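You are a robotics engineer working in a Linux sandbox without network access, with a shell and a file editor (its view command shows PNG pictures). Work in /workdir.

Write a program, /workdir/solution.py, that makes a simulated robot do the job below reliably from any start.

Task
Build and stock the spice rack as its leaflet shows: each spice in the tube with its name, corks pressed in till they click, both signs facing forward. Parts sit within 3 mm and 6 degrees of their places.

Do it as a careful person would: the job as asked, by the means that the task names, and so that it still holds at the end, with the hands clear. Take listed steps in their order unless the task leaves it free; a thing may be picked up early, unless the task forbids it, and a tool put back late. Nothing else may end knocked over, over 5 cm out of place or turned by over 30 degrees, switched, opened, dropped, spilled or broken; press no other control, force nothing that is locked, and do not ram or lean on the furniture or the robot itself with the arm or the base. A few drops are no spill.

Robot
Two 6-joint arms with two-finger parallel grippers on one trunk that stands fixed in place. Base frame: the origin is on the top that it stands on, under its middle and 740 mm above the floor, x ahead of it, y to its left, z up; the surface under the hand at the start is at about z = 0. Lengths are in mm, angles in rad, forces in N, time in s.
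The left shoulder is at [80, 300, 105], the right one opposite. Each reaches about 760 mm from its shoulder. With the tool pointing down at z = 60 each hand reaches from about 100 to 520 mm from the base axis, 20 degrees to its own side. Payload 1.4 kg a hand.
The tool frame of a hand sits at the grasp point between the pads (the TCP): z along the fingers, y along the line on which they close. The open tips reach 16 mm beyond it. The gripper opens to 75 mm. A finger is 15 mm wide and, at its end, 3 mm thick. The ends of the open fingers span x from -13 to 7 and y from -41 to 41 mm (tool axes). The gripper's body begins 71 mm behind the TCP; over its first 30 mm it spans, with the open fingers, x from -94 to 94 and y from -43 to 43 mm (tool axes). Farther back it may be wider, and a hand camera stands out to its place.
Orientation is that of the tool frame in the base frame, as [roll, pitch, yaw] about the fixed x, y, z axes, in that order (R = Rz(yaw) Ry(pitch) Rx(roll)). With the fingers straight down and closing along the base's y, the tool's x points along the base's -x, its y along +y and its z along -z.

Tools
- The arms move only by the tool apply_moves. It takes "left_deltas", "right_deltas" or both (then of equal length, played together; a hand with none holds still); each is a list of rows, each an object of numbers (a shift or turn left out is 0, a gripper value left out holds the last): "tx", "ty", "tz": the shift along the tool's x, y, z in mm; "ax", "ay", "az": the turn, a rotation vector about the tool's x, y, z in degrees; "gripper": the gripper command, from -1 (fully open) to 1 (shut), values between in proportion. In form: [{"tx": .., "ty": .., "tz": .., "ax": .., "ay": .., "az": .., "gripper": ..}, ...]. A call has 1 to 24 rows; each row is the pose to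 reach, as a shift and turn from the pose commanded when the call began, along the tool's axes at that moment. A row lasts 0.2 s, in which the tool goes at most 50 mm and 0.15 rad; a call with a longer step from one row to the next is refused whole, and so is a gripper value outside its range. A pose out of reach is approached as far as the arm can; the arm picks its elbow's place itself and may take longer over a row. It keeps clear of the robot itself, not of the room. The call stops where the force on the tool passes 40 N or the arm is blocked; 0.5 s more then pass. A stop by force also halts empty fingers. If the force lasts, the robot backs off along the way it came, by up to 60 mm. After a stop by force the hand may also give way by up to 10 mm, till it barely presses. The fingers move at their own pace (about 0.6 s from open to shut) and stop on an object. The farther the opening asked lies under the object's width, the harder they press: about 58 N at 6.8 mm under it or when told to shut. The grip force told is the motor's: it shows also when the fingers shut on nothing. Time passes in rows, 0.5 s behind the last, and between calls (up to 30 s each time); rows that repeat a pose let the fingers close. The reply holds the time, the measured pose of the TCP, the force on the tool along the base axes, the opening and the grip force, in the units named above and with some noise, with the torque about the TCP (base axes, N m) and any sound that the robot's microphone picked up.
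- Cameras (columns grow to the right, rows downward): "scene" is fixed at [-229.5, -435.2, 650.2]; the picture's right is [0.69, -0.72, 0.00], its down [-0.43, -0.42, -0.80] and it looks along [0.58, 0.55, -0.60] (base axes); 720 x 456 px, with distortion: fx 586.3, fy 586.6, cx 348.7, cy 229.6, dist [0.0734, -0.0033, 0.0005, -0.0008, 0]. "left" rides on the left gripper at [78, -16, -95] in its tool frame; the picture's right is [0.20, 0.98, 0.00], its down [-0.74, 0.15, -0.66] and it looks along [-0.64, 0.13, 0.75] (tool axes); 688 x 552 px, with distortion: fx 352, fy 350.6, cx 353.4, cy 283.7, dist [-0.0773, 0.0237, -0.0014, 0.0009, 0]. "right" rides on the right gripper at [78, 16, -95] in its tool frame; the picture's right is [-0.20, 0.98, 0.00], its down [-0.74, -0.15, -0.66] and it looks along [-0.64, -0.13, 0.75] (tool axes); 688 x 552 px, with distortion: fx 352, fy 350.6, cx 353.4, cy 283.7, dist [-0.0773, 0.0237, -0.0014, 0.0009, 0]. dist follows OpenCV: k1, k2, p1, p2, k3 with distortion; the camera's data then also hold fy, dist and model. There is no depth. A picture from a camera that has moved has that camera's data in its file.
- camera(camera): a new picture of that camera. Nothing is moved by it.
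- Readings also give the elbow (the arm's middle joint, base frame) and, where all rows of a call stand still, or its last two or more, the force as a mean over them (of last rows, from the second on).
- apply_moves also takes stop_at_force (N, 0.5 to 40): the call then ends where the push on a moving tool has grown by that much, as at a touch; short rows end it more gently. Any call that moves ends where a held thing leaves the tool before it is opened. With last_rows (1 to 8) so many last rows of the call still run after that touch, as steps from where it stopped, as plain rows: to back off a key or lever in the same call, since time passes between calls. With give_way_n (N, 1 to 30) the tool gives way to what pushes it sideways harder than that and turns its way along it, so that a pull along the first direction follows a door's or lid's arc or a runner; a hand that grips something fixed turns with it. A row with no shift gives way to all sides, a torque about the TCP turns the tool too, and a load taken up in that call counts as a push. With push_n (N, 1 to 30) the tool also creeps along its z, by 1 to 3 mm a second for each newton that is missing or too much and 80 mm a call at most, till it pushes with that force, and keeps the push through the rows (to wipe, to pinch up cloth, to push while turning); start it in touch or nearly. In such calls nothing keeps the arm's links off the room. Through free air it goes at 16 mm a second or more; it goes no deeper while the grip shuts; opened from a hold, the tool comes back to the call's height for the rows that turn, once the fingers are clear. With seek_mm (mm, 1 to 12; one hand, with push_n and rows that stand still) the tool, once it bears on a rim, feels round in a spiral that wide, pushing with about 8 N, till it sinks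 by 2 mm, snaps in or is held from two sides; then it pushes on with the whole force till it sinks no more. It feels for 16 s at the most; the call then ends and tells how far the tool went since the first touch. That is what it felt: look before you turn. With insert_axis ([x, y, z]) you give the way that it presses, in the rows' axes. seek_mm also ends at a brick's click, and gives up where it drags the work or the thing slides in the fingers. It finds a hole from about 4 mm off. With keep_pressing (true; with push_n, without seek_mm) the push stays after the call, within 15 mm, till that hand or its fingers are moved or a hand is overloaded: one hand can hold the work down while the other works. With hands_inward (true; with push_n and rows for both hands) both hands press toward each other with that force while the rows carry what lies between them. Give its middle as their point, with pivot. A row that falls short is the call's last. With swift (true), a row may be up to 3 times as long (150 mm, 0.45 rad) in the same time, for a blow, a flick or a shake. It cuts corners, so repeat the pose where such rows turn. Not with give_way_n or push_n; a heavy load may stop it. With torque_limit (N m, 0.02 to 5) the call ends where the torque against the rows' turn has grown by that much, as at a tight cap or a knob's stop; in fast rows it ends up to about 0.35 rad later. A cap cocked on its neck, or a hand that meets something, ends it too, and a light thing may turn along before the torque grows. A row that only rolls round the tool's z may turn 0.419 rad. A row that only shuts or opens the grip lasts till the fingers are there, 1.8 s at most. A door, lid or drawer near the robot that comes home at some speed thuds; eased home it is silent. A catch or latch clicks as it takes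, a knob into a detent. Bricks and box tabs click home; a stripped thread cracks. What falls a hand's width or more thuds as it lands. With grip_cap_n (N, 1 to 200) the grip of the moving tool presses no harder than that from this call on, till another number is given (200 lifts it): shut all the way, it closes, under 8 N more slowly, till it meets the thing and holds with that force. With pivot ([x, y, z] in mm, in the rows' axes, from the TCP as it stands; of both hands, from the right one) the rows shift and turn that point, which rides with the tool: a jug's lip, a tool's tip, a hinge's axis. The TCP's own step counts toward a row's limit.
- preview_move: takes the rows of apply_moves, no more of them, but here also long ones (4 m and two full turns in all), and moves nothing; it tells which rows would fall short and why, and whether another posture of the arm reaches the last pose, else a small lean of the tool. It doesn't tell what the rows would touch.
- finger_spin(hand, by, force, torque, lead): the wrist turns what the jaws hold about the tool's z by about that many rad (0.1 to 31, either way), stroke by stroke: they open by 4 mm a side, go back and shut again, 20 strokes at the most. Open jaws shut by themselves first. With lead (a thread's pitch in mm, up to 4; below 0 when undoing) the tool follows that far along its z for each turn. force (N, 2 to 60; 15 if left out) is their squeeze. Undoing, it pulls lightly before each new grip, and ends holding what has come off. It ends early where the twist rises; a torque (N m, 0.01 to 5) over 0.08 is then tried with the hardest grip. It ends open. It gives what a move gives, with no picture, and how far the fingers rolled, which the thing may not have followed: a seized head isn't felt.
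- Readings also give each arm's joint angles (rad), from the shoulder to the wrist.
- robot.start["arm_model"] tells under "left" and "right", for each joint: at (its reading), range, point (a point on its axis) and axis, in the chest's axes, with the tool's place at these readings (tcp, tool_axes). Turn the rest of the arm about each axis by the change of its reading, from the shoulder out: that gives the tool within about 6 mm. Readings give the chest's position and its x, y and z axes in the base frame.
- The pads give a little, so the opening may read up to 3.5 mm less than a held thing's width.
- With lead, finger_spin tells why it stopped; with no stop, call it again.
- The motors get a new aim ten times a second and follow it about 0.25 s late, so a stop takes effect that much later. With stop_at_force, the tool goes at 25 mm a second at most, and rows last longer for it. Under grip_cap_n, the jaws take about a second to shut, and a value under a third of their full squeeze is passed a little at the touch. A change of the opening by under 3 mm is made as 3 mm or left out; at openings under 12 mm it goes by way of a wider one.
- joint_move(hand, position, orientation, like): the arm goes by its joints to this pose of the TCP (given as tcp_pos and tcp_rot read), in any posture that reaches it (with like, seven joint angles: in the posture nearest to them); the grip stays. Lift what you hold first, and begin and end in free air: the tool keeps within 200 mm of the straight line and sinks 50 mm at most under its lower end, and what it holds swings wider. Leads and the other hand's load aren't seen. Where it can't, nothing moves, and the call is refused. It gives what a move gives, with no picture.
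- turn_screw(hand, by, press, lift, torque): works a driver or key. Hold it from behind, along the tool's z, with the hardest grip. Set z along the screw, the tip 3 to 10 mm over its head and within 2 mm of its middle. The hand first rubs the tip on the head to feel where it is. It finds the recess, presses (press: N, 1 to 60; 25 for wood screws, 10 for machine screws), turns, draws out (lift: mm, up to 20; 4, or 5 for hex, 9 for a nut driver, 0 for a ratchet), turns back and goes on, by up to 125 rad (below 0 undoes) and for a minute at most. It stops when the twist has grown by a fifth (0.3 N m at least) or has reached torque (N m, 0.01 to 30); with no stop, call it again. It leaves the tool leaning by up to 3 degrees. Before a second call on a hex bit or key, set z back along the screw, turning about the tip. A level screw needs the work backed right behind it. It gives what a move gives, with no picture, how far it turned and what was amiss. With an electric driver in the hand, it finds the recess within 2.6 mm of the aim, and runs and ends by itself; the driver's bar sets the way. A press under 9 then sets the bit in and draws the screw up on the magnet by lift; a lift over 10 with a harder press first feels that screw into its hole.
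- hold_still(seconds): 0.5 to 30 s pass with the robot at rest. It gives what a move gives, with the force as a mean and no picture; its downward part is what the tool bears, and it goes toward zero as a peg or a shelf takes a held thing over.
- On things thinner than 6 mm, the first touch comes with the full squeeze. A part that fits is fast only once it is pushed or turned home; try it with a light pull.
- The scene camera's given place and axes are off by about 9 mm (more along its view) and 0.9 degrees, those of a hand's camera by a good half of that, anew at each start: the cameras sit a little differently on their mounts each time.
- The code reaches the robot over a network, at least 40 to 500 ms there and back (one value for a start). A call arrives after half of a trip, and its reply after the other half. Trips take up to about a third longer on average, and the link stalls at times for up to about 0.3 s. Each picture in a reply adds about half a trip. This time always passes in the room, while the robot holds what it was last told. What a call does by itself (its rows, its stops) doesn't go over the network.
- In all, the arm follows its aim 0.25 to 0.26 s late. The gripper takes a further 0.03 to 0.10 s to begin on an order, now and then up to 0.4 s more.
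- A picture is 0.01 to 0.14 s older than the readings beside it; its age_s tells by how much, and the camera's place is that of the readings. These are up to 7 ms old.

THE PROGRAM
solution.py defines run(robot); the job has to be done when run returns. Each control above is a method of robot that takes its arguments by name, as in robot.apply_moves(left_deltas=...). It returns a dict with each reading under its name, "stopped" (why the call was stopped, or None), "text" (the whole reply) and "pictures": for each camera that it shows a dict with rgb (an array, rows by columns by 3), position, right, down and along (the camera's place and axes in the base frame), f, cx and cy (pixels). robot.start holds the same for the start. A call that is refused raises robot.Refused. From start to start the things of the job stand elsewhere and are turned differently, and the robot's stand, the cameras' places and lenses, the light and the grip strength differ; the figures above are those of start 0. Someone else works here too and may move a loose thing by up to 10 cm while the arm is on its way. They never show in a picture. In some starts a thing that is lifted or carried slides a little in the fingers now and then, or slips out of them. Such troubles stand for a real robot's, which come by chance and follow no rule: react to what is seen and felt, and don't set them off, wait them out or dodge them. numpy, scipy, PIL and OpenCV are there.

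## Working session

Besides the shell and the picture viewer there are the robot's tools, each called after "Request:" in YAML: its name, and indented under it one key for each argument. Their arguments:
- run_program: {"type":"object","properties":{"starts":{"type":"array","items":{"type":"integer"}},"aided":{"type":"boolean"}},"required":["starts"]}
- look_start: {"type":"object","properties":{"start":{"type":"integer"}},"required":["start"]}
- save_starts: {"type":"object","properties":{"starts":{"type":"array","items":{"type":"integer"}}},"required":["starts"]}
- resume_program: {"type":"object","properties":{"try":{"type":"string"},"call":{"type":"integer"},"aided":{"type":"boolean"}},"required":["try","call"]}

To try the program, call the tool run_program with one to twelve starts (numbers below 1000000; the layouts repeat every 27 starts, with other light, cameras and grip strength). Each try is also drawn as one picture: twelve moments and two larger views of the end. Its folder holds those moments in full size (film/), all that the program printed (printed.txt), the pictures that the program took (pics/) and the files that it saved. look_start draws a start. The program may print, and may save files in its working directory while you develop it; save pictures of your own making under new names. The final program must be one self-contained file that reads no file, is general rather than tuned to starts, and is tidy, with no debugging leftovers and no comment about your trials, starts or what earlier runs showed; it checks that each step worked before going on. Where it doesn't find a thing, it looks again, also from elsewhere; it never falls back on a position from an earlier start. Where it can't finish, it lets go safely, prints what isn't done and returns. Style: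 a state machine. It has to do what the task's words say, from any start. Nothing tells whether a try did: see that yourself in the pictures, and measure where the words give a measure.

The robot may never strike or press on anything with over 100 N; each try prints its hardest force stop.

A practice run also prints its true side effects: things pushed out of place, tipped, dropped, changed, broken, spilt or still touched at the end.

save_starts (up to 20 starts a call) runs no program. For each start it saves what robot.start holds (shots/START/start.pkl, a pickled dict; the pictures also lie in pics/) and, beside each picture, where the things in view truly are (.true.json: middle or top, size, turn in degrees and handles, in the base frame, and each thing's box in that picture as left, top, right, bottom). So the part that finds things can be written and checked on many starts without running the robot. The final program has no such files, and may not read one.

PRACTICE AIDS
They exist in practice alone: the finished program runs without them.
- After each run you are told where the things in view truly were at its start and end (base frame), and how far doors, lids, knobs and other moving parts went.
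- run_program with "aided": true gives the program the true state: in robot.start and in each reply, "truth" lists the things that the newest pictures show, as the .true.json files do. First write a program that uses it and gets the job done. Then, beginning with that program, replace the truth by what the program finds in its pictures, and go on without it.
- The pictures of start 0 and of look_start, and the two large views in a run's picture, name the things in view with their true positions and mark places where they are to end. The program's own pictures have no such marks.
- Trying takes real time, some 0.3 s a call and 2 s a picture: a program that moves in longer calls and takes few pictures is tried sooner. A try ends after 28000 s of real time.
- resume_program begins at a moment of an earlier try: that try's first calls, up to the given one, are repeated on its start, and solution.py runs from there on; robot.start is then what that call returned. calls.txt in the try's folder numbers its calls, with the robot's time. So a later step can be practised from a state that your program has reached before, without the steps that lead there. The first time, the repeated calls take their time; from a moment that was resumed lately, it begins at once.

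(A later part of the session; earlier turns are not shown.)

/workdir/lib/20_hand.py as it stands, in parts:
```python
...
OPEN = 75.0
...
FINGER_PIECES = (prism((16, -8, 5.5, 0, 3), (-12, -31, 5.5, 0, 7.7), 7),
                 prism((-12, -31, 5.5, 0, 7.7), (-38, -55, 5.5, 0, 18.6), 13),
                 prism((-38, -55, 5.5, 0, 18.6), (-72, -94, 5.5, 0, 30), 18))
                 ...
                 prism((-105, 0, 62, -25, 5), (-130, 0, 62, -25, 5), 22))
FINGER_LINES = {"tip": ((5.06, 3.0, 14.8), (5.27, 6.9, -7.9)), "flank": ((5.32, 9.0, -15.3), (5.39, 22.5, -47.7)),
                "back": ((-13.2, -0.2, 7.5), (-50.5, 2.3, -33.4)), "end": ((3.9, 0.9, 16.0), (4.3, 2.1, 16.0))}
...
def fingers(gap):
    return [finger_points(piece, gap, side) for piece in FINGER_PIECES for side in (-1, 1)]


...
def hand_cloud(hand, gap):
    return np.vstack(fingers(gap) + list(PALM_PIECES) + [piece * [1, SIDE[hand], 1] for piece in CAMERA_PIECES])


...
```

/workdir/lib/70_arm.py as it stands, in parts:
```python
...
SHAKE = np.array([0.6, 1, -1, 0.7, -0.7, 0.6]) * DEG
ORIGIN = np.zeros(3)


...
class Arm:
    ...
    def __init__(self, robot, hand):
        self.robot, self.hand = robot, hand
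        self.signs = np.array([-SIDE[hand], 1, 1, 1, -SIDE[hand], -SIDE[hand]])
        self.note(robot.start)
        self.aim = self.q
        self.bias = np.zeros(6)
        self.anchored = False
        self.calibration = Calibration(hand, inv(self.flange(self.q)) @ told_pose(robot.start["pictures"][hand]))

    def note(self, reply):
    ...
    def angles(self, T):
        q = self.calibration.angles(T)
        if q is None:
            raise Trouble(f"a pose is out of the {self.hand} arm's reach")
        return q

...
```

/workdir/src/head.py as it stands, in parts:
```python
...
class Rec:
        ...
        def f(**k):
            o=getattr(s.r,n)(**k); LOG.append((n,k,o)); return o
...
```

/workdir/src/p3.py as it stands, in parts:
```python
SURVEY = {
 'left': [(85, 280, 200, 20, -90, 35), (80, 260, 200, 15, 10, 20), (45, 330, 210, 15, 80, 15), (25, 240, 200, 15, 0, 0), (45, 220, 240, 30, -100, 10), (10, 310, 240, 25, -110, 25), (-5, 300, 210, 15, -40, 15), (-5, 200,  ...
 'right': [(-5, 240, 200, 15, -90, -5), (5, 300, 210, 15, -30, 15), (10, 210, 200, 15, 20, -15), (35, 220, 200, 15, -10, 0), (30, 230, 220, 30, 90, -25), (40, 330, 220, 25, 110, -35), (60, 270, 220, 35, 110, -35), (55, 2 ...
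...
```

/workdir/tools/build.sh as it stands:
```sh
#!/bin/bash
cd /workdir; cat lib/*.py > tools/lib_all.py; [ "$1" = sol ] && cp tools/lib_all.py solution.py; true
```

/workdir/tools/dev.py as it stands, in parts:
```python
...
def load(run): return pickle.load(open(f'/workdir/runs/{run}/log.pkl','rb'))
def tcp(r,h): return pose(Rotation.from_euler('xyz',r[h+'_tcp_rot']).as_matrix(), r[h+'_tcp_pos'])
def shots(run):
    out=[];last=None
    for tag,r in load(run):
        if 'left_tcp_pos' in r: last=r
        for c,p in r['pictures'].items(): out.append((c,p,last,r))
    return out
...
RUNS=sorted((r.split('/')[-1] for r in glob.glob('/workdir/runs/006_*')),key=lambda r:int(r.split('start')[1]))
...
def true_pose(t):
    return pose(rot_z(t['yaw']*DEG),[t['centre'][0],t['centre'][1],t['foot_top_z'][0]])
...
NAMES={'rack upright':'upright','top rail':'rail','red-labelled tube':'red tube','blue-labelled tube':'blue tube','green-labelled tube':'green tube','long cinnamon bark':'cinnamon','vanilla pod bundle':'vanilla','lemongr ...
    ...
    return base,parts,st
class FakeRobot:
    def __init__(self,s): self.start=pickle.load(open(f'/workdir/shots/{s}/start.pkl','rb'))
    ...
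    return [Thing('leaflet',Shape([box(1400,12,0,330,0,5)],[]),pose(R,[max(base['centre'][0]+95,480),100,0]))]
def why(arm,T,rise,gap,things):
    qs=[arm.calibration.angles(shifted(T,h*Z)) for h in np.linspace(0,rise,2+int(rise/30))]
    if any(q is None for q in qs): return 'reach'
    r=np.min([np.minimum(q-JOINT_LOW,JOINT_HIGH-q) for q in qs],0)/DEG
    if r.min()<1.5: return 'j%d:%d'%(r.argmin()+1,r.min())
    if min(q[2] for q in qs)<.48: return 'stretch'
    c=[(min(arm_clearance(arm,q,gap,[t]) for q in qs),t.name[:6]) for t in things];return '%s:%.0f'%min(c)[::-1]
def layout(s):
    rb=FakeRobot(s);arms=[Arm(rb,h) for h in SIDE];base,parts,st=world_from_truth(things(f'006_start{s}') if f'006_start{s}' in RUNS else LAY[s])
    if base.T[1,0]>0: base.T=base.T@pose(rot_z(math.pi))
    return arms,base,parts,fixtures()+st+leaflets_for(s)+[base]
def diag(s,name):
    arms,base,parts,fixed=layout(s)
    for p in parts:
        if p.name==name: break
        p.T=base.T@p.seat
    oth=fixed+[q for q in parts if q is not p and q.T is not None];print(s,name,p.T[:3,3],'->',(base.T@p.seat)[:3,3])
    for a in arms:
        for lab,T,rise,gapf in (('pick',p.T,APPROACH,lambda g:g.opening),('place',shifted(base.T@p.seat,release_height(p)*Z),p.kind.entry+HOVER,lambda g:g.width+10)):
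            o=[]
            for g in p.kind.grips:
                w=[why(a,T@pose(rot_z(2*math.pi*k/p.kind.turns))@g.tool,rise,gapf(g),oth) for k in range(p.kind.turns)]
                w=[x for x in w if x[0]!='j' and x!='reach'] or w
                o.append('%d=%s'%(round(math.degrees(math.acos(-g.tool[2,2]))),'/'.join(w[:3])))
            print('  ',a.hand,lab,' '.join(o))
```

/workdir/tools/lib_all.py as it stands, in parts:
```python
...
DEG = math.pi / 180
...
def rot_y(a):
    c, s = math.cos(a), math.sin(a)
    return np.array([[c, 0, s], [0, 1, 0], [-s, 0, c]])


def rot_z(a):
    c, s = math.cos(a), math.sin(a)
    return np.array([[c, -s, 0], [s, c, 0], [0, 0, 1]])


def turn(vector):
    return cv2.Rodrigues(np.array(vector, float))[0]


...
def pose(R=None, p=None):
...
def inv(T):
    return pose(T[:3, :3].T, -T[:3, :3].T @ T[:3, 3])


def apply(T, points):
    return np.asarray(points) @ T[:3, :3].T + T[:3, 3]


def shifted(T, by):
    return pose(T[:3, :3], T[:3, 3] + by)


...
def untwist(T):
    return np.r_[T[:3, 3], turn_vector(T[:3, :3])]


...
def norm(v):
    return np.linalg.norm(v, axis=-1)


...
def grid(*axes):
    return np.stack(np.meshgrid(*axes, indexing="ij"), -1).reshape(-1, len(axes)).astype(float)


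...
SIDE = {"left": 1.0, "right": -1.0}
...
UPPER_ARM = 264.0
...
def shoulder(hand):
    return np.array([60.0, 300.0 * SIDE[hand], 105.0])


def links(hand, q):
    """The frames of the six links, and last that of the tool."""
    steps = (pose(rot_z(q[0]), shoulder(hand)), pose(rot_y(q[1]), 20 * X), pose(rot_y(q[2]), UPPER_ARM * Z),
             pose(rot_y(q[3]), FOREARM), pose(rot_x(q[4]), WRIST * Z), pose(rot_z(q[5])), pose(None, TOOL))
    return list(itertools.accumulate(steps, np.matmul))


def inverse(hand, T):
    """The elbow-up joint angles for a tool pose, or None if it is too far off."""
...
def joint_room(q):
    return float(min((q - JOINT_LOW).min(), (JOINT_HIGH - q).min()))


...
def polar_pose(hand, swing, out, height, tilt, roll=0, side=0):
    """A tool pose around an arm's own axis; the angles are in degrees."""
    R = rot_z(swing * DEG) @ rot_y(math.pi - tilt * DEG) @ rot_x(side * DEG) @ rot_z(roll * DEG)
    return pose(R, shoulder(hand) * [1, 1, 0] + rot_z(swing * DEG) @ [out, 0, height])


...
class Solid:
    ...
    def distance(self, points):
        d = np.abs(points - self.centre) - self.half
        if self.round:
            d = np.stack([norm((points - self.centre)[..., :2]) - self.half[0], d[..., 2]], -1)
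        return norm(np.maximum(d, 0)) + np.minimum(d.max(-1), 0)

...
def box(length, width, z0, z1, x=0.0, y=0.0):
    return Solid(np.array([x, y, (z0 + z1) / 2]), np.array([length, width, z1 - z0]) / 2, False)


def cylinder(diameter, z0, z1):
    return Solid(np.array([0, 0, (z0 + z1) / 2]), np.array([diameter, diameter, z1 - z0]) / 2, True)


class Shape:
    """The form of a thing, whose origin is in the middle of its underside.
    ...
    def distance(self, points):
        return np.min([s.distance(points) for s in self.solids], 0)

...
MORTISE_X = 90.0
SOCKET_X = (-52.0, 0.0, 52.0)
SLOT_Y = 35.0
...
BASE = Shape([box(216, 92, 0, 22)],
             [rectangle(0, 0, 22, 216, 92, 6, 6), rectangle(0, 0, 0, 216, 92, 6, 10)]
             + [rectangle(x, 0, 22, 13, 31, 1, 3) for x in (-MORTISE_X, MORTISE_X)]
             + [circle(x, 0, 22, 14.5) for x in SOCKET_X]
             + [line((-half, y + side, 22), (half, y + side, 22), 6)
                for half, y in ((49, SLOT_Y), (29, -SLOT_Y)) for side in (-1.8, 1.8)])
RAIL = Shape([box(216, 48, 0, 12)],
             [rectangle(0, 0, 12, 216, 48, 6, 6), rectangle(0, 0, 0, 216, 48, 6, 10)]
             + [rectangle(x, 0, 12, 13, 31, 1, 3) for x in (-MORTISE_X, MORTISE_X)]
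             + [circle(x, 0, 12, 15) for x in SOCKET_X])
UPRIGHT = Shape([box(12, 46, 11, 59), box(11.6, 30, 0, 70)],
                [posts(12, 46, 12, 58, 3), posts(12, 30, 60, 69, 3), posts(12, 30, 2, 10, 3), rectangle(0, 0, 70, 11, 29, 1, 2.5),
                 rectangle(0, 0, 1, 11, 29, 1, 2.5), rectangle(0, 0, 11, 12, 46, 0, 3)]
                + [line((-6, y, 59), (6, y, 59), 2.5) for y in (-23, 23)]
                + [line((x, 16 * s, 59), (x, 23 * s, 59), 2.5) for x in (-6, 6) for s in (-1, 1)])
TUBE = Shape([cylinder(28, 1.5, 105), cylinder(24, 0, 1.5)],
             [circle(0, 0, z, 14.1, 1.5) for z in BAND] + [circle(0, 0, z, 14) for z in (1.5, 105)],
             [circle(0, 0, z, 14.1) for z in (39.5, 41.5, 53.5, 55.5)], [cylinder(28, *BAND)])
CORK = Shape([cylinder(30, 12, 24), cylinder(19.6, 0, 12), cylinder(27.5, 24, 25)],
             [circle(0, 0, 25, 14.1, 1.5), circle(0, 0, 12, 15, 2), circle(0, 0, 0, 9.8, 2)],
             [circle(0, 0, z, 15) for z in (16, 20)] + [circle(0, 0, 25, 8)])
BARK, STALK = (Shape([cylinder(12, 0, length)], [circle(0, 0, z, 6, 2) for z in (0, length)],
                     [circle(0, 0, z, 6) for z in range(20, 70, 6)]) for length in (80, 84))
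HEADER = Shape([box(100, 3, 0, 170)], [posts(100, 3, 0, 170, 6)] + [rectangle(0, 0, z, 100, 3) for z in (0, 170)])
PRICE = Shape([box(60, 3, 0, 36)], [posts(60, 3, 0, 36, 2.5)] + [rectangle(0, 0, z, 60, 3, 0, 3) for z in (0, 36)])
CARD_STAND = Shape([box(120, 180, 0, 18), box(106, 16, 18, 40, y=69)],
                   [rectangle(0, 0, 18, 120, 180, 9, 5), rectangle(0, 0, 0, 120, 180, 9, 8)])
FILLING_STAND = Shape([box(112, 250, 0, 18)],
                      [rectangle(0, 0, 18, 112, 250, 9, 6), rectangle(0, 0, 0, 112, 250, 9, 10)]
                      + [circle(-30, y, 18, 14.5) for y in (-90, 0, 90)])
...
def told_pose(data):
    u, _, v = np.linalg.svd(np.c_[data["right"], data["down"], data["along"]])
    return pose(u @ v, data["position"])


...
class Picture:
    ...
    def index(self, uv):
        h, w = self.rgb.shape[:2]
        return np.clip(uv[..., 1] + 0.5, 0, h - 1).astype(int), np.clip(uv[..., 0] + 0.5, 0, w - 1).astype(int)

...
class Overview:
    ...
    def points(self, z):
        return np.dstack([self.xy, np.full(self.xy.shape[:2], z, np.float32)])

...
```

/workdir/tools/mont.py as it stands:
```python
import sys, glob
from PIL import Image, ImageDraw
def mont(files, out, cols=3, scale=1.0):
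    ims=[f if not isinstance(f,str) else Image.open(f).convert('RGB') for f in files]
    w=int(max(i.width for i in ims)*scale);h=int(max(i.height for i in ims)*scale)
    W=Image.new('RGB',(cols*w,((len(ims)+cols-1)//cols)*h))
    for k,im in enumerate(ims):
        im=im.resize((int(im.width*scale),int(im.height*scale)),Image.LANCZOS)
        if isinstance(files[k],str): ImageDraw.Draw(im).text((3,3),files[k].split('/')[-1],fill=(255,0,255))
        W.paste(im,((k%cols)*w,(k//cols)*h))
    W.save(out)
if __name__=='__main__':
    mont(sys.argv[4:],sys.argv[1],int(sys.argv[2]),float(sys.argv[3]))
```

```bash
cd /workdir; cat > lib/60_parts.py <<'E'

# ---------------------------------------------------------------------------------------------
# The parts of the job
# ---------------------------------------------------------------------------------------------

STANDING = (np.eye(4),)


@dataclass(eq=False)
class Grip:
    """A way to hold a part: the tool's pose in the part's frame, and from how far back the hand comes."""
    tool: np.ndarray
    width: float
    opening: float
    approach: float
    cost: float


def make_grip(shape, point, heading, tilt, width, cost, floor=-math.inf, play=9.0, depth=14.0):
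    """A grip on a point that lies so deep between the fingers, which reach no lower than floor."""
    R = rot_z(heading * DEG) @ rot_y(math.pi - tilt * DEG)
    T = pose(R, point - R @ [-2, 0, 16 - depth])
    T[2, 3] += max(0.0, floor - apply(T, FINGER_PIECES[0])[:, 2].min())
    approach = next(d for d in range(40, 200, 5) if shape.distance(apply(T, FINGER_PIECES[0] - d * Z)).min() > 10)
    return Grip(T, width, min(OPEN, width + 2 * play), approach, cost)


def leaning_grips(shape, point, heading, tilts, best_tilt, width, **options):
    return [make_grip(shape, point, heading, tilt, width, abs(tilt - best_tilt) / 25, **options) for tilt in tilts]


def palm_clearance(shape, tool):
    """How near the palm comes to a thin part between the fingers."""
    return shape.distance(apply(tool, PALM_SECTION)).min()


def header_grips():
    """Grips by the faces, from above or from a side, each with the fingers as far in as the palm allows."""
    grips = []
    for heading, tilt, off in itertools.product((0, 180), range(-60, 101, 10), (0, 15, 30)):
        places = ((side * off, 0, z) for z in range(95, 165, 5) for side in (1, -1))
        tried = (make_grip(HEADER, p, heading, tilt, 3, off / 15 + abs(tilt) / 40, play=11) for p in places)
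        grips += itertools.islice((grip for grip in tried if palm_clearance(HEADER, grip.tool) > 10), 1)
    return grips


@dataclass(eq=False)
class Kind:
    """How a sort of part is handled.

    turns: in how many turns about its z it looks alike; entry: how far over its seat it meets the rim;
    push: the force that seats it; drop: how far over its seat it is let go; squeeze: the most that it bears;
    rests: the poses in which it can lie on the table.
    """
    shape: Shape
    grips: list
    turns: int
    entry: float = 0.0
    push: float = 0.0
    drop: float = 0.0
    squeeze: float = 200.0
    rests: tuple = STANDING

    def alike(self, T):
        return [T @ pose(rot_z(2 * math.pi * k / self.turns)) for k in range(self.turns)]


def stick_kind(shape):
    floor = shape.height - 20
    grips = leaning_grips(shape, (floor + 12) * Z, 0, range(0, 71, 7), 20, 12, floor=floor, play=11)
    return Kind(shape, grips, 24, entry=101, drop=104 - floor)


BASE_KIND = Kind(BASE, [], 1)
UPRIGHT_KIND = Kind(UPRIGHT, leaning_grips(UPRIGHT, 48 * Z, 90, range(0, 50, 7), 20, 12, floor=20, play=10), 2, entry=11, push=12)
RAIL_KIND = Kind(RAIL, leaning_grips(RAIL, 6 * Z, 0, range(-14, 43, 7), 5, 48, floor=2, play=11, depth=7), 2, entry=12, push=12)
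TUBE_KIND = Kind(TUBE, leaning_grips(TUBE, 91 * Z, 0, range(0, 71, 7), 20, 28, floor=77), 24, entry=72, push=5)
CORK_KIND = Kind(CORK, leaning_grips(CORK, 19 * Z, 0, range(0, 50, 7), 14, 30, floor=11.5, depth=7), 24, entry=10.5, push=20)
BARK_KIND, STALK_KIND = stick_kind(BARK), stick_kind(STALK)
PRICE_KIND = Kind(PRICE, leaning_grips(PRICE, (0, -5, 31), 90, range(40, 61, 5), 50, 60, floor=18), 1, entry=12, push=3, squeeze=10)
HEADER_KIND = Kind(HEADER, header_grips(), 1, entry=12, push=4, rests=())


@dataclass(eq=False)
class Thing:
    name: str
    shape: Shape
    T: np.ndarray = None

    def middle(self):
        return apply(self.T, self.shape.middle)


class Part(Thing):
    """A part of the kit. Its seat is given in the frame of the base, and its host is the part that it goes into."""

    def __init__(self, name, kind, step, tint, seat=ORIGIN, host=None):
        super().__init__(name, kind.shape)
        self.kind, self.step, self.tint, self.host = kind, step, np.array(tint), host
        self.seat = pose(None, seat)
        self.fitted = False


def kit():
    """The parts, with their steps in the leaflet and their tints."""
    base = Part("rack base", BASE_KIND, 1, (-0.54, -0.94))
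    uprights = [Part(f"{side} upright", UPRIGHT_KIND, 2, (-0.50, -1.01), (x, 0, 11), base)
                for side, x in (("left", -MORTISE_X), ("right", MORTISE_X))]
    rail = Part("top rail", RAIL_KIND, 3, (-0.39, -0.76), (0, 0, 70), base)
    bands = {"red": (-0.64, -1.01), "blue": (0.03, 0.21), "green": (0.08, -0.47)}
    tubes = [Part(f"{colour} tube", TUBE_KIND, 4, tint, (x, 0, 10), rail) for (colour, tint), x in zip(bands.items(), SOCKET_X)]
    sticks = (("cinnamon", BARK_KIND, (-0.51, -0.97)), ("vanilla", STALK_KIND, (-0.29, -0.69)), ("lemongrass", STALK_KIND, (-0.11, -0.76)))
    spices = [Part(name, kind, 5, tint, tube.seat[:3, 3] + 4 * Z, tube) for (name, kind, tint), tube in zip(sticks, tubes)]
    corks = [Part(f"cork of the {tube.name}", CORK_KIND, 6, (-0.31, -0.76), tube.seat[:3, 3] + 94.5 * Z, tube) for tube in tubes]
    signs = [Part("price sign", PRICE_KIND, 7, (-0.28, -0.90), (0, -SLOT_Y, 10), base),
             Part("header sign", HEADER_KIND, 7.5, (-0.17, -0.42), (0, SLOT_Y, 10), base)]
    return [base, *uprights, rail, *tubes, *spices, *corks, *signs]

E
python - <<'E'
p='/workdir/lib/20_hand.py';s=open(p).read()
s=s.replace("FINGER_LINES = {","PALM_SECTION = grid(np.linspace(-94, 100, 40), [0], [-67])\nFINGER_LINES = {")
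open(p,'w').write(s)
p='/workdir/lib/70_arm.py';s=open(p).read()
s=s.replace("ORIGIN = np.zeros(3)\n","")
s=s.replace("        self.anchored = False\n        self.calibration","        self.anchored = False\n        self.barred = []\n        self.calibration")
open(p,'w').write(s)
E
cat > lib/80_plan.py <<'E'

# ---------------------------------------------------------------------------------------------
# Planning
# ---------------------------------------------------------------------------------------------

ROOMY = 25.0
LINK_RADIUS = 38.0
HOVER = 7.0
RELEASE_PLAY = 6.0
AWKWARD = 9.0
JOINT_LEVER = np.array([450, 400, 400, 300, 300, 150])


def fixtures():
    """The feet of the arms and the post between them."""
    feet = [Thing("arm foot", Shape([cylinder(90, 0, 150), box(72, 200, 0, 20)]), pose(None, shoulder(hand) * [1, 1, 0]))
            for hand in SIDE]
    return feet + [Thing("post", Shape([cylinder(120, 0, 40), cylinder(80, 0, 400)]), pose(None, -12 * X))]


def clearance(points, things, limit=ROOMY):
    """How near the points come to the things, up to a limit."""
    low, high = points.min(0), points.max(0)
    for thing in things:
        middle = thing.middle()
        if math.dist(middle, np.minimum(np.maximum(middle, low), high)) < thing.shape.radius + limit:
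            limit = min(limit, thing.shape.distance((points - thing.T[:3, 3]) @ thing.T[:3, :3]).min())
    return limit


class Posture:
    """Where an arm's hand, its links and its load are at given joint angles."""

    def __init__(self, arm, q, gap, load=None):
        self.q = q
        self.T = arm.calibration.tool(q)
        self.hand = apply(self.T, hand_cloud(arm.hand, round(gap)))
        self.points = self.hand if load is None else np.vstack([self.hand, apply(self.T, load)])
        self.joints = np.array([frame[:3, 3] for frame in links(arm.hand, q)[:5]])
        self.lowest = self.points[:, 2].min()

    def clearance(self, things):
        """How near they come to the things and to the table, which the fingertips may nearly touch."""
        bones = np.vstack([np.linspace(*self.joints[2:4], 9), self.joints[4]])
        table = min(self.lowest + 8, self.hand[2 * len(FINGER_PIECES[0]):, 2].min(), bones[:, 2].min() - LINK_RADIUS)
        return min(clearance(self.points, things), clearance(bones, things, ROOMY + LINK_RADIUS) - LINK_RADIUS, table)

    def berth(self):
        """How near the hand and its load come to the axes of their own arm's foot and upper link."""
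        foot, start, elbow = self.joints[:3]
        share = np.clip((self.points - start) @ (elbow - start) / UPPER_ARM ** 2, 0, 1)
        upper = norm(self.points - start - share[:, None] * (elbow - start)).min()
        return min(upper + 15, norm((self.points - foot)[self.points[:, 2] < 150, :2]).min(initial=math.inf))


def elbow_room(q):
    """How far the joints are from their ends, and the elbow from being stretched."""
    return min(joint_room(q), q[2] - 0.45)


@dataclass
class Hold:
    """An arm with a grip on a part at a pose, which it can go to and lift the part from by rise."""
    arm: Arm
    grip: Grip
    T: np.ndarray
    rise: float
    cost: float = 0.0

    @property
    def tool(self):
        return self.T @ self.grip.tool

    def key_poses(self):
        """The tool's poses at the part, over it and back from it."""
        return self.tool, shifted(self.tool, self.rise * Z), self.tool @ pose(None, -self.grip.approach * Z)


def hold_cost(hold, opening, things):
    """How awkward a hold is; without bound if it can't be had."""
    arm = hold.arm
    qs = []
    for T in hold.key_poses():
        q = inverse(arm.hand, T)
        q = None if q is None or elbow_room(q) < -4 * DEG else arm.calibration.angles(T)
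        if q is None or elbow_room(q) < 1.5 * DEG or any(np.abs(q - barred).max() < 4 * DEG for barred in arm.barred):
            return math.inf
        qs.append(q)
    clear, berth = ROOMY, math.inf
    for end, gap, count in ((qs[2], opening, 2 + int(hold.grip.approach / 25)), (qs[1], hold.grip.width, 2 + int(hold.rise / 30))):
        for q in np.linspace(qs[0], end, count)[gap != opening:]:
            posture = Posture(arm, q, gap)
            clear, berth = min(clear, posture.clearance(things)), min(berth, posture.berth())
            if clear < 1.5 or berth < 40:
                return math.inf
    return (3 * math.exp(-min(map(elbow_room, qs)) / (3 * DEG)) + 2 * max(0.0, 1.0 - qs[0][2]) + 0.3 * np.abs(qs[0][4:]).sum()
            + 8 * math.exp(-clear / 5) + max(0.0, 100 - berth) / 12)


class Site:
    """A pose at which a part is taken or left, with the best hold for each arm and grip."""

    def __init__(self, part, T, things, rise=None):
        self.T, self.things = T, things
        self.placing = rise is not None
        self.rise = rise if self.placing else self.way_out(part.shape)
        self.poses = part.kind.alike(T)
        self.holds = {}

    def way_out(self, shape):
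        """How far a part has to be lifted to be free of what is around it."""
        heights = range(20, 130, 8)
        return next((h for h in heights if clearance(apply(self.T, shape.cloud) + h * Z, self.things) > 6), heights[0])

    def hold(self, arm, grip):
        if (arm, grip) not in self.holds:
            holds = [Hold(arm, grip, T, self.rise) for T in self.poses]
            for hold in holds:
                hold.cost = hold_cost(hold, grip.width + 2 * RELEASE_PLAY if self.placing else grip.opening, self.things)
            self.holds[arm, grip] = min(holds, key=lambda hold: hold.cost)
        return self.holds[arm, grip]


@dataclass
class Leg:
    """One trip of a part in one grip."""
    pick: Hold
    place: Hold
    cost: float


def best_leg(start, end, pairs):
    """The best of the arms and grips to go from one site to another, or None."""
    best = None
    for arm, grip in sorted(pairs, key=lambda pair: pair[1].cost):
        bound = best.cost if best else math.inf
        cost = grip.cost
        for site in (start, end):
            if cost < bound:
                cost += site.hold(arm, grip).cost
        if cost < bound:
            best = Leg(start.hold(arm, grip), end.hold(arm, grip), cost)
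    return best


def stations(part, things, rests):
    """Free sites on the table where a part can be put down, the roomier ones mostly first."""
    rng = np.random.default_rng(0)
    found = []
    for x, y in grid(range(140, 420, 28), range(-380, 620, 28)):
        if 170 < min(math.dist((x, y), shoulder(hand)[:2]) for hand in SIDE) < 420:
            T = pose(rot_z(rng.uniform(0, 2 * math.pi)), (x, y, 0)) @ rests[rng.integers(len(rests))]
            room = clearance(apply(T, part.shape.cloud), things, 60)
            if room > 14:
                found.append((room + rng.uniform(0, 25), T))
    return [Site(part, T, things, 20) for _, T in sorted(found, key=lambda f: -f[0])]


def plan_trip(arms, part, start, end, things):
    """The legs that take a part from one site to another, by way of the table if need be; or None."""
    pairs = list(itertools.product(arms, part.kind.grips))
    direct = best_leg(start, end, pairs)
    if direct and direct.cost < AWKWARD:
        return [direct]
    firsts, lasts = ([pair for pair in pairs if site.hold(*pair).cost < math.inf] for site in (start, end))
    trips = [[direct]] if direct else []
    reached, leading = [], []
    for n, station in enumerate(stations(part, things, part.kind.rests or STANDING)[:80] if firsts and lasts else ()):
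        first = best_leg(start, station, firsts)
        last = best_leg(station, end, regrips(part, first.place, lasts) if first else lasts)
        reached += [(first, station)] if first else []
        leading += [(last, station)] if last else []
        if first and last:
            trips.append([first, last])
        if trips and n >= 8 * min(map(trip_cost, trips)) - 70 and n >= 10:
            break
    if not trips and part.kind.rests:
        for (first, one), (last, other) in itertools.islice(itertools.product(reached[:6], leading[:6]), 36):
            middle = best_leg(one, other, pairs)
            trips += [[first, middle, last]] if middle else []
    return min(trips, key=trip_cost, default=None)


def trip_cost(legs):
    return sum(leg.cost for leg in legs) + 2 * (len(legs) - 1)


def regrips(part, hold, pairs):
    """The arms and grips that can follow a hold. A part that can't stand alone has to stay between the fingers."""
    return [(arm, grip) for arm, grip in pairs
            if part.kind.rests or (arm is hold.arm and grip.tool[:3, 1] @ hold.grip.tool[:3, 1] > 0)]


def raised(arm, q):
    """Joint angles at which the hand is higher than at q, nearer to its arm and leaning more."""
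    T = arm.calibration.tool(q)
    out = rot_z(q[0]) @ X
    for up, back, lean in grid([25, 60, 110, 170], [-60, 0, 40, 100], [0, 14, 35]):
        yield arm.calibration.angles(pose(turn(np.cross(out, Z) * lean * DEG) @ T[:3, :3], T[:3, 3] + up * Z - back * out))


def overhead(arm, a, b):
    """Joint angles high over the table on the way from a to b."""
    for share, out, height, tilt in grid([0, 0.5, 1], [220, 300], [220, 300], [30, 55]):
        q = (a + share * (b - a)) / DEG
        yield arm.calibration.angles(polar_pose(arm.hand, q[0], out, height, tilt, q[5]))


def route(arm, goal, things, load=None):
    """Joint angles to go through, ending at the goal; or None. The way is as high and as roomy as can be had."""
    ends = [Posture(arm, q, arm.gap, load) for q in (arm.q, goal)]
    tight = [(end.clearance(things), end.berth()) for end in ends]

    def free(q, room, floor):
        """Near its ends, the way may be as tight as they are."""
        posture = Posture(arm, q, arm.gap, load)
        berth = 95
        for end, (end_room, end_berth) in zip(ends, tight):
            away = posture.T[:3, 3] - end.T[:3, 3]
            room = min(room, end_room - 2 + 0.15 * norm(away))
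            floor = min(floor, end.lowest - 4 + 0.4 * norm(away[:2]))
            berth = min(berth, end_berth - 4 + 0.1 * norm(away))
        return posture.lowest >= floor and posture.berth() >= berth and posture.clearance(things) >= room

    def length(a, b):
        return np.abs(b - a) @ JOINT_LEVER

    def open_between(a, b, *needs):
        n = math.ceil(length(a, b) / 25)
        return all(free(a + (b - a) * k / n, *needs) for k in sorted(range(1, n), key=lambda k: k % 4))

    vias = [q for q in (*raised(arm, arm.q), *raised(arm, goal), *overhead(arm, arm.q, goal))
            if q is not None and elbow_room(q) > 2 * DEG]
    for needs in ((20, 115), (20, 0), (9, 0), (4, 0)):
        nodes = [arm.q, goal] + [q for q in vias if free(q, *needs)]
        queue, done = [(0.0, 0.0, [0])], set()
        for _ in range(500):
            while queue and queue[0][2][-1] in done:
                heapq.heappop(queue)
            if not queue:
                break
            _, cost, way = heapq.heappop(queue)
            here = nodes[way[-1]]
            if len(way) > 1 and not open_between(nodes[way[-2]], here, *needs):
                continue
            if way[-1] == 1:
                return [nodes[n] for n in way[1:]]
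            done.add(way[-1])
            for n, there in enumerate(nodes):
                so_far = cost + length(here, there) + 60
                heapq.heappush(queue, (so_far + 1.3 * length(there, goal) + 60 * (n != 1), so_far, way + [n]))
    return None

E
python - <<'E'
p='/workdir/tools/dev.py';s=open(p).read()
i=s.index("NAMES={");j=s.index("class FakeRobot")
s=s[:i]+'''NAMES={'rack base':'rack base','rack upright':'upright','top rail':'rail','red-labelled tube':'red tube','blue-labelled tube':'blue tube','green-labelled tube':'green tube','long cinnamon bark':'cinnamon','vanilla pod bundle':'vanilla','lemongrass stalk':'lemongrass','cork stopper':'cork','header sign':'header sign','price sign':'price sign'}
def is_named(p,t): return t['name'] in NAMES and (p.name.startswith('cork') if t['name']=='cork stopper' else p.name.endswith(NAMES[t['name']]) and not p.name.startswith('cork'))
def world_from_truth(th):
    parts=kit()
    for t in th:
        for p in parts:
            if p.T is None and is_named(p,t): p.T=true_pose(t);break
    P={p.name:p for p in parts};st=[]
    st.append(Thing('card stand',CARD_STAND,P['header sign'].T@pose(None,(0,-69,-5))))
    for n,y in (('vanilla',0),('cinnamon',-90)):
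        if P[n].T is not None: st.append(Thing('filling stand',FILLING_STAND,P[n].T@pose(None,(-30,y,-5))));break
    return parts[0],parts[1:],st
'''+s[j:]
i=s.index("def why(");j=s.index("def layout(s)")
s=s[:i]+s[j:s.index("def diag(")]
open(p,'w').write(s)
E
cat > tools/plans.py <<'E'
from dev import *
def tl(h): return '%s%d'%(h.arm.hand[0],round(math.degrees(math.acos(-h.tool[2,2]))))
for s in map(int,sys.argv[1:]):
    arms,base,parts,fixed=layout(s);o='';t0=time.time()
    for p in parts:
        goal=shifted(base.T@p.seat,p.kind.drop*Z)
        if p.T is None: p.T=base.T@p.seat;continue
        oth=fixed+[q for q in parts if q is not p and q.T is not None];t1=time.time()
        a=Site(p,p.T,oth);b=Site(p,goal,[t for t in oth if t is not p.host or t.kind is not TUBE_KIND],p.kind.entry-p.kind.drop+HOVER)
        legs=plan_trip(arms,p,a,b,oth)
        if not legs: o+=' %s:NONE(%d,%d;%d,%d)'%(p.name[:5],*p.T[:2,3],*(sum(h.cost<1e9 for h in x.holds.values()) for x in (a,b)))
        elif len(legs)>1 or legs[0].cost>6: o+=' %s:'%p.name[:5]+'+'.join('%s(%.1f,%.1f)'%(tl(l.pick),l.pick.cost,l.place.cost) for l in legs)+'[%.0fs]'%(time.time()-t1)
        p.T=base.T@p.seat
    print(s,'%.0fs'%(time.time()-t0),o,flush=True)
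E
tools/build.sh; (tools/py tools/plans.py $(seq 0 2 26) > /tmp/a.txt 2>&1 &) ; sleep 1; timeout 570 tools/py tools/plans.py $(seq 1 2 26) > /tmp/b.txt 2>&1; sort -n /tmp/a.txt /tmp/b.txt
```

```text
0 6s  price:r50(3.3,3.5)[0s] heade:NONE(416,-133;0,20)
1 6s  price:r50(3.3,3.5)[0s]
2 5s  price:r50(3.4,3.5)[0s]
3 5s  price:l50(3.3,3.5)[0s] heade:NONE(451,165;10,0)
4 7s  price:r50(3.3,3.5)[0s] heade:r50(1.6,0.1)+r60(0.1,1.0)[1s]
5 6s  price:l50(3.3,6.8)[0s] heade:NONE(451,165;10,0)
6 6s  price:l50(3.3,3.5)[0s] heade:NONE(448,174;9,14)
7 6s  cork :NONE(492,-188;0,11) price:r50(3.3,3.6)[0s] heade:NONE(425,-145;0,28)
8 7s  price:r50(3.5,3.7)[0s] heade:r40(1.2,2.7)[0s]
9 6s  top r:l14(6.4,0.6)[0s] price:l50(3.4,5.7)[0s]
10 4s  price:l50(3.6,3.2)[0s]
11 5s  price:l50(3.5,3.1)[0s] heade:NONE(435,67;21,0)
12 7s  price:l50(3.5,3.5)[0s]
13 7s  price:r50(3.3,3.7)[0s]
14 6s  price:l50(3.4,4.2)[0s] heade:NONE(451,65;29,0)
15 8s  top r:r42(4.3,0.4)[0s] price:r50(3.3,3.6)[0s]
16 8s  cork :l0(6.2,2.4)[3s] price:l50(5.2,3.4)[0s] heade:NONE(401,215;10,1)
17 6s  blue :NONE(538,359;0,15) price:l50(3.5,3.4)[0s]
18 5s  price:l50(3.2,3.5)[0s] heade:NONE(442,153;11,0)
19 8s  top r:l35(6.0,0.6)[0s] price:l50(3.5,3.4)[0s]
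20 6s  cork :NONE(544,1;0,7) price:l50(3.3,4.7)[0s] heade:NONE(435,69;24,0)
21 6s  price:l50(3.5,3.4)[0s] heade:r40(2.3,2.7)[0s]
22 6s  price:l50(3.5,3.4)[0s]
23 5s  price:l50(3.9,3.3)[0s] heade:NONE(431,146;13,0)
24 6s  price:r50(3.3,3.5)[0s] heade:l60(3.9,1.0)[0s]
25 7s  price:l50(3.5,3.4)[0s] heade:r50(1.6,0.3)+r50(0.2,1.1)[1s]
```

```bash
cd /workdir; tools/py - <<E
from dev import *
exec(open('src/p3.py').read().split('def tcp')[0])
for s in (0,1,2,3,6,9,11,13,16,19,21,23):
    arms,base,parts,fixed=layout(s);th=fixed+[p for p in parts if p.T is not None];o=''
    for a in arms:
        sd=SIDE[a.hand];Q=[inverse(a.hand,polar_pose(a.hand,*p)) for p in [(25*sd,250,300,65),(50*sd,220,260,35)]+SURVEY[a.hand]+[(50*sd,220,260,35)]]
        r=[]
        for i,(u,v) in enumerate(zip(Q,Q[1:])):
            Ps=[Posture(a,q,75) for q in np.linspace(u,v,12)]
            r.append((min(p.clearance(th) for p in Ps),min(p.lowest for p in Ps),min(p.berth() for p in Ps),i))
        r=np.array(r);o+=' %s clear %.0f@%d low %.0f@%d berth %.0f@%d'%(a.hand,r[:,0].min(),r[:,0].argmin(),r[:,1].min(),r[:,1].argmin(),r[:,2].min(),r[:,2].argmin())
    print(s,o)
E
```

```text
0  left clear 25@0 low 158@2 berth 103@8 right clear 25@0 low 163@8 berth 107@4
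1  left clear 25@0 low 158@2 berth 103@8 right clear 25@0 low 163@8 berth 107@4
2  left clear 25@0 low 158@2 berth 103@8 right clear 25@0 low 163@8 berth 107@4
3  left clear 25@0 low 158@2 berth 103@8 right clear 25@0 low 163@8 berth 107@4
6  left clear 25@0 low 158@2 berth 103@8 right clear 25@0 low 163@8 berth 107@4
9  left clear 25@0 low 158@2 berth 103@8 right clear 25@0 low 163@8 berth 107@4
11  left clear 25@0 low 158@2 berth 103@8 right clear 25@0 low 163@8 berth 107@4
13  left clear 25@0 low 158@2 berth 103@8 right clear 25@0 low 163@8 berth 107@4
16  left clear 25@0 low 158@2 berth 103@8 right clear 25@0 low 163@8 berth 107@4
19  left clear 25@0 low 158@2 berth 103@8 right clear 25@0 low 163@8 berth 107@4
21  left clear 25@0 low 158@2 berth 103@8 right clear 25@0 low 163@8 berth 107@4
23  left clear 25@0 low 158@2 berth 103@8 right clear 25@0 low 163@8 berth 107@4
```

```bash
cd /workdir; tools/py - <<E
from dev import *
for run in RUNS[:4]:
    S=shots(run)
    for h in SIDE:
        M=np.array([untwist(inv(tcp(s[2],h))@told_pose(s[1])) for s in S if s[0]==h])*[1,1,1,57.3,57.3,57.3]
        print(M[0]-M.mean(0),M[1:4].mean(0)-M.mean(0),M.std(0))
L=load('010_start2')
for n,k,o in L:
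    if 'heard' in o['text']: print(o['text'],o.keys())
print(L[20][2]['text'])
E
```

```text
[ 0.19  0.71 -0.07  0.01 -0.01  0.01] [-0.44  0.19  0.21  0.01  0.01  0.09] [0.47 0.53 0.22 0.04 0.07 0.14]
[-0.09 -0.42  0.12  0.04 -0.05 -0.1 ] [-0.36 -0.05  0.28  0.06 -0.01  0.  ] [0.42 0.3  0.22 0.08 0.09 0.17]
[ 0.05  0.1  -0.51  0.07  0.07  0.05] [-0.3   0.15  0.24 -0.02  0.07  0.03] [0.37 0.47 0.46 0.25 0.18 0.15]
[ 0.16  0.11  0.45  0.06  0.04 -0.02] [ 0.   -0.46 -0.37  0.05  0.07 -0.01] [0.41 0.6  0.35 0.1  0.07 0.1 ]
[ 0.45  0.15 -0.14  0.05 -0.05  0.03] [-0.54  0.06  0.39 -0.05  0.04  0.06] [0.46 0.44 0.25 0.09 0.07 0.08]
[-0.15 -0.06  0.17  0.01 -0.04  0.01] [-0.09 -0.14  0.33 -0.04  0.05  0.03] [0.42 0.43 0.26 0.06 0.07 0.1 ]
[-0.11  0.23 -0.24  0.01  0.06  0.01] [-0.48  0.11  0.14  0.06  0.01 -0.  ] [0.57 0.42 0.38 0.07 0.16 0.11]
[ 0.26  0.02  0.19 -0.04  0.03 -0.01] [ 0.1  -0.35  0.02 -0.   -0.02 -0.01] [0.44 0.53 0.32 0.14 0.16 0.13]
t: 395.1
left_tcp_pos: [382.9, 239.5, 121.3]
left_tcp_rot: [3.101, 0.283, 2.831]
left_force: [1.2, 1.0, 18.0]
left_wrist_torque: [-0.01, 0.07, 0.02]
left_finger_gap: 28.1
left_gripper_force: 54.8
left_joint angles: [0.204, 0.115, 0.0, 1.709, 1.031, 1.581, -0.103]
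left_elbow: [109.0, 290.1, 366.8]
right_tcp_pos: [206.6, -475.5, 261.3]
right_tcp_rot: [3.066, 0.63, 2.169]
right_force: [0.3, -0.9, 0.5]
right_wrist_torque: [0.01, 0.01, -0.01]
right_finger_gap: 74.9
right_gripper_force: 0.1
right_joint angles: [-0.913, -0.431, 0.0, 1.672, 1.269, 1.532, 0.049]
right_elbow: [5.0, -229.0, 344.7]
left joints allow a turn about the tool's z of: [1.92, -2.269]
chest position: [0.1, -0.1, 104.8]
chest axes: [[1.0, 0.0, 0.0002], [0.0, 1.0, 0.0002], [-0.0002, -0.0002, 1.0]]
heard: snap dict_keys(['stopped', 'text', 't', 'left_tcp_pos', 'left_tcp_rot', 'left_force', 'left_wrist_torque', 'left_finger_gap', 'left_gripper_force', 'left_joint angles', 'left_elbow', 'right_tcp_pos', 'right_tcp_rot', 'right_force', 'right_wrist_torque', 'right_finger_gap', 'right_gripper_force', 'right_joint angles', 'right_elbow', "left joints allow a turn about the tool's z of", 'chest position', 'chest axes', 'heard', 'pictures'])
t: 52.0
left_tcp_pos: [372.6, 277.8, 72.8]
left_tcp_rot: [3.07, 0.525, -2.941]
left_force: [-0.5, -0.2, 0.4]
left_wrist_torque: [0.01, 0.0, 0.02]
left_finger_gap: 10.9
left_gripper_force: 55.1
left_joint angles: [0.157, -0.089, 0.0, 2.157, 0.6, 1.817, 0.318]
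left_elbow: [55.8, 301.1, 368.0]
right_tcp_pos: [206.6, -475.3, 261.2]
right_tcp_rot: [3.068, 0.628, 2.171]
right_force: [0.5, 0.7, -0.4]
right_wrist_torque: [0.02, 0.02, 0.03]
right_finger_gap: 74.9
right_gripper_force: 0.1
right_joint angles: [-0.913, -0.429, 0.0, 1.672, 1.271, 1.531, 0.047]
right_elbow: [5.0, -229.0, 344.7]
left joints allow a turn about the tool's z of: [2.443, -1.745]
chest position: [0.1, -0.1, 104.8]
chest axes: [[1.0, 0.0, 0.0], [0.0, 1.0, 0.0], [0.0, 0.0, 1.0]]
```

```bash
cd /workdir; df -h . | tail -1; du -sh runs; ls runs/010_start2 | head -20; ls runs/010_start2/pics | head; cat runs/010_start2/pics/*_left.json | head -c 900; head -5 runs/010_start2/calls.txt; tools/py - <<E
from dev import *
L=load('010_start2');c=[o for n,k,o in L if n=='camera']
p=c[0]['pictures'];print(c[0].keys(),{k:(v if k!='rgb' else v.shape) for k,v in list(p.values())[0].items()})
f=sorted(glob.glob('runs/010_start2/pics/*.png'));print(len(f),len(c))
for g in f[:6]:
    im=cv2.imread(g)[...,::-1];r=list(p.values())[0]['rgb'];print(g,im.shape==r.shape and np.abs(im.astype(int)-r).max())
E
```

```text
/dev/vda        252G  3.0G   79G   4% /
1.5G	runs
calls.txt
film
film.png
log.pkl
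pics
printed.txt
rec.pkl
s00_upright1pre.png
s01_upright1lift.png
s02_upright1hover.png
s03_upright1seated.png
s04_upright1after.png
s05_upright2pre.png
s06_upright2lift.png
s07_upright2hover.png
s08_upright2seated.png
s09_upright2after.png
s10_railpre.png
s11_raillift.png
s12_railhover.png
000_left.json
000_left.png
000_right.json
000_right.png
000_scene.json
000_scene.png
012_left.json
012_left.png
020_left.json
020_left.png
{"position": [321.9, 280.9, 207.7], "right": [-0.2044, 0.9789, -0.0014], "down": [0.7532, 0.1582, 0.6386], "along": [0.6253, 0.1295, -0.7696], "f": 352.0, "cx": 353.4, "cy": 283.7, "fy": 350.6, "dist": [-0.0773, 0.0237, -0.0014, 0.0009, 0], "model": "radial", "age_s": 0.022}{"position": [257.2, -21.5, 144.7], "right": [-0.1926, 0.979, -0.0667], "down": [0.2895, 0.1217, 0.9494], "along": [0.9377, 0.1635, -0.3068], "f": 352.0, "cx": 353.4, "cy": 283.7, "fy": 350.6, "dist": [-0.0773, 0.0237, -0.0014, 0.0009, 0], "model": "radial", "age_s": 0.022}{"position": [259.1, -22.4, 137.5], "right": [-0.1948, 0.9795, -0.0512], "down": [0.2993, 0.1091, 0.9479], "along": [0.934, 0.1693, -0.3144], "f": 352.0, "cx": 353.4, "cy": 283.7, "fy": 350.6, "dist": [-0.0773, 0.0237, -0.0014, 0.0009, 0], "model": "radial", "age_s": 0.049}{"position": [264.6, 230.0, 121.0], "right": [-0.4043, 0.9139, -0.0379], "dow1 2.0 s apply_moves
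2 2.9 s joint_move
3 5.3 s apply_moves
4 7.3 s apply_moves
5 8.1 s joint_move
dict_keys(['stopped', 'text', 'taken', 'pictures']) {'position': array([257.2, -21.5, 144.7]), 'right': array([-0.19,  0.98, -0.07]), 'down': array([0.29, 0.12, 0.95]), 'along': array([ 0.94,  0.16, -0.31]), 'f': 352.0, 'cx': 353.4, 'cy': 283.7, 'fy': 350.6, 'dist': array([-0.08,  0.02, -0.  ,  0.  ,  0.  ]), 'model': 'radial', 'age_s': 0.022, 'rgb': (552, 688, 3)}
43 40
runs/010_start2/pics/000_left.png 240
runs/010_start2/pics/000_right.png 236
runs/010_start2/pics/000_scene.png False
runs/010_start2/pics/012_left.png 0
runs/010_start2/pics/020_left.png 249
runs/010_start2/pics/023_left.png 220
```

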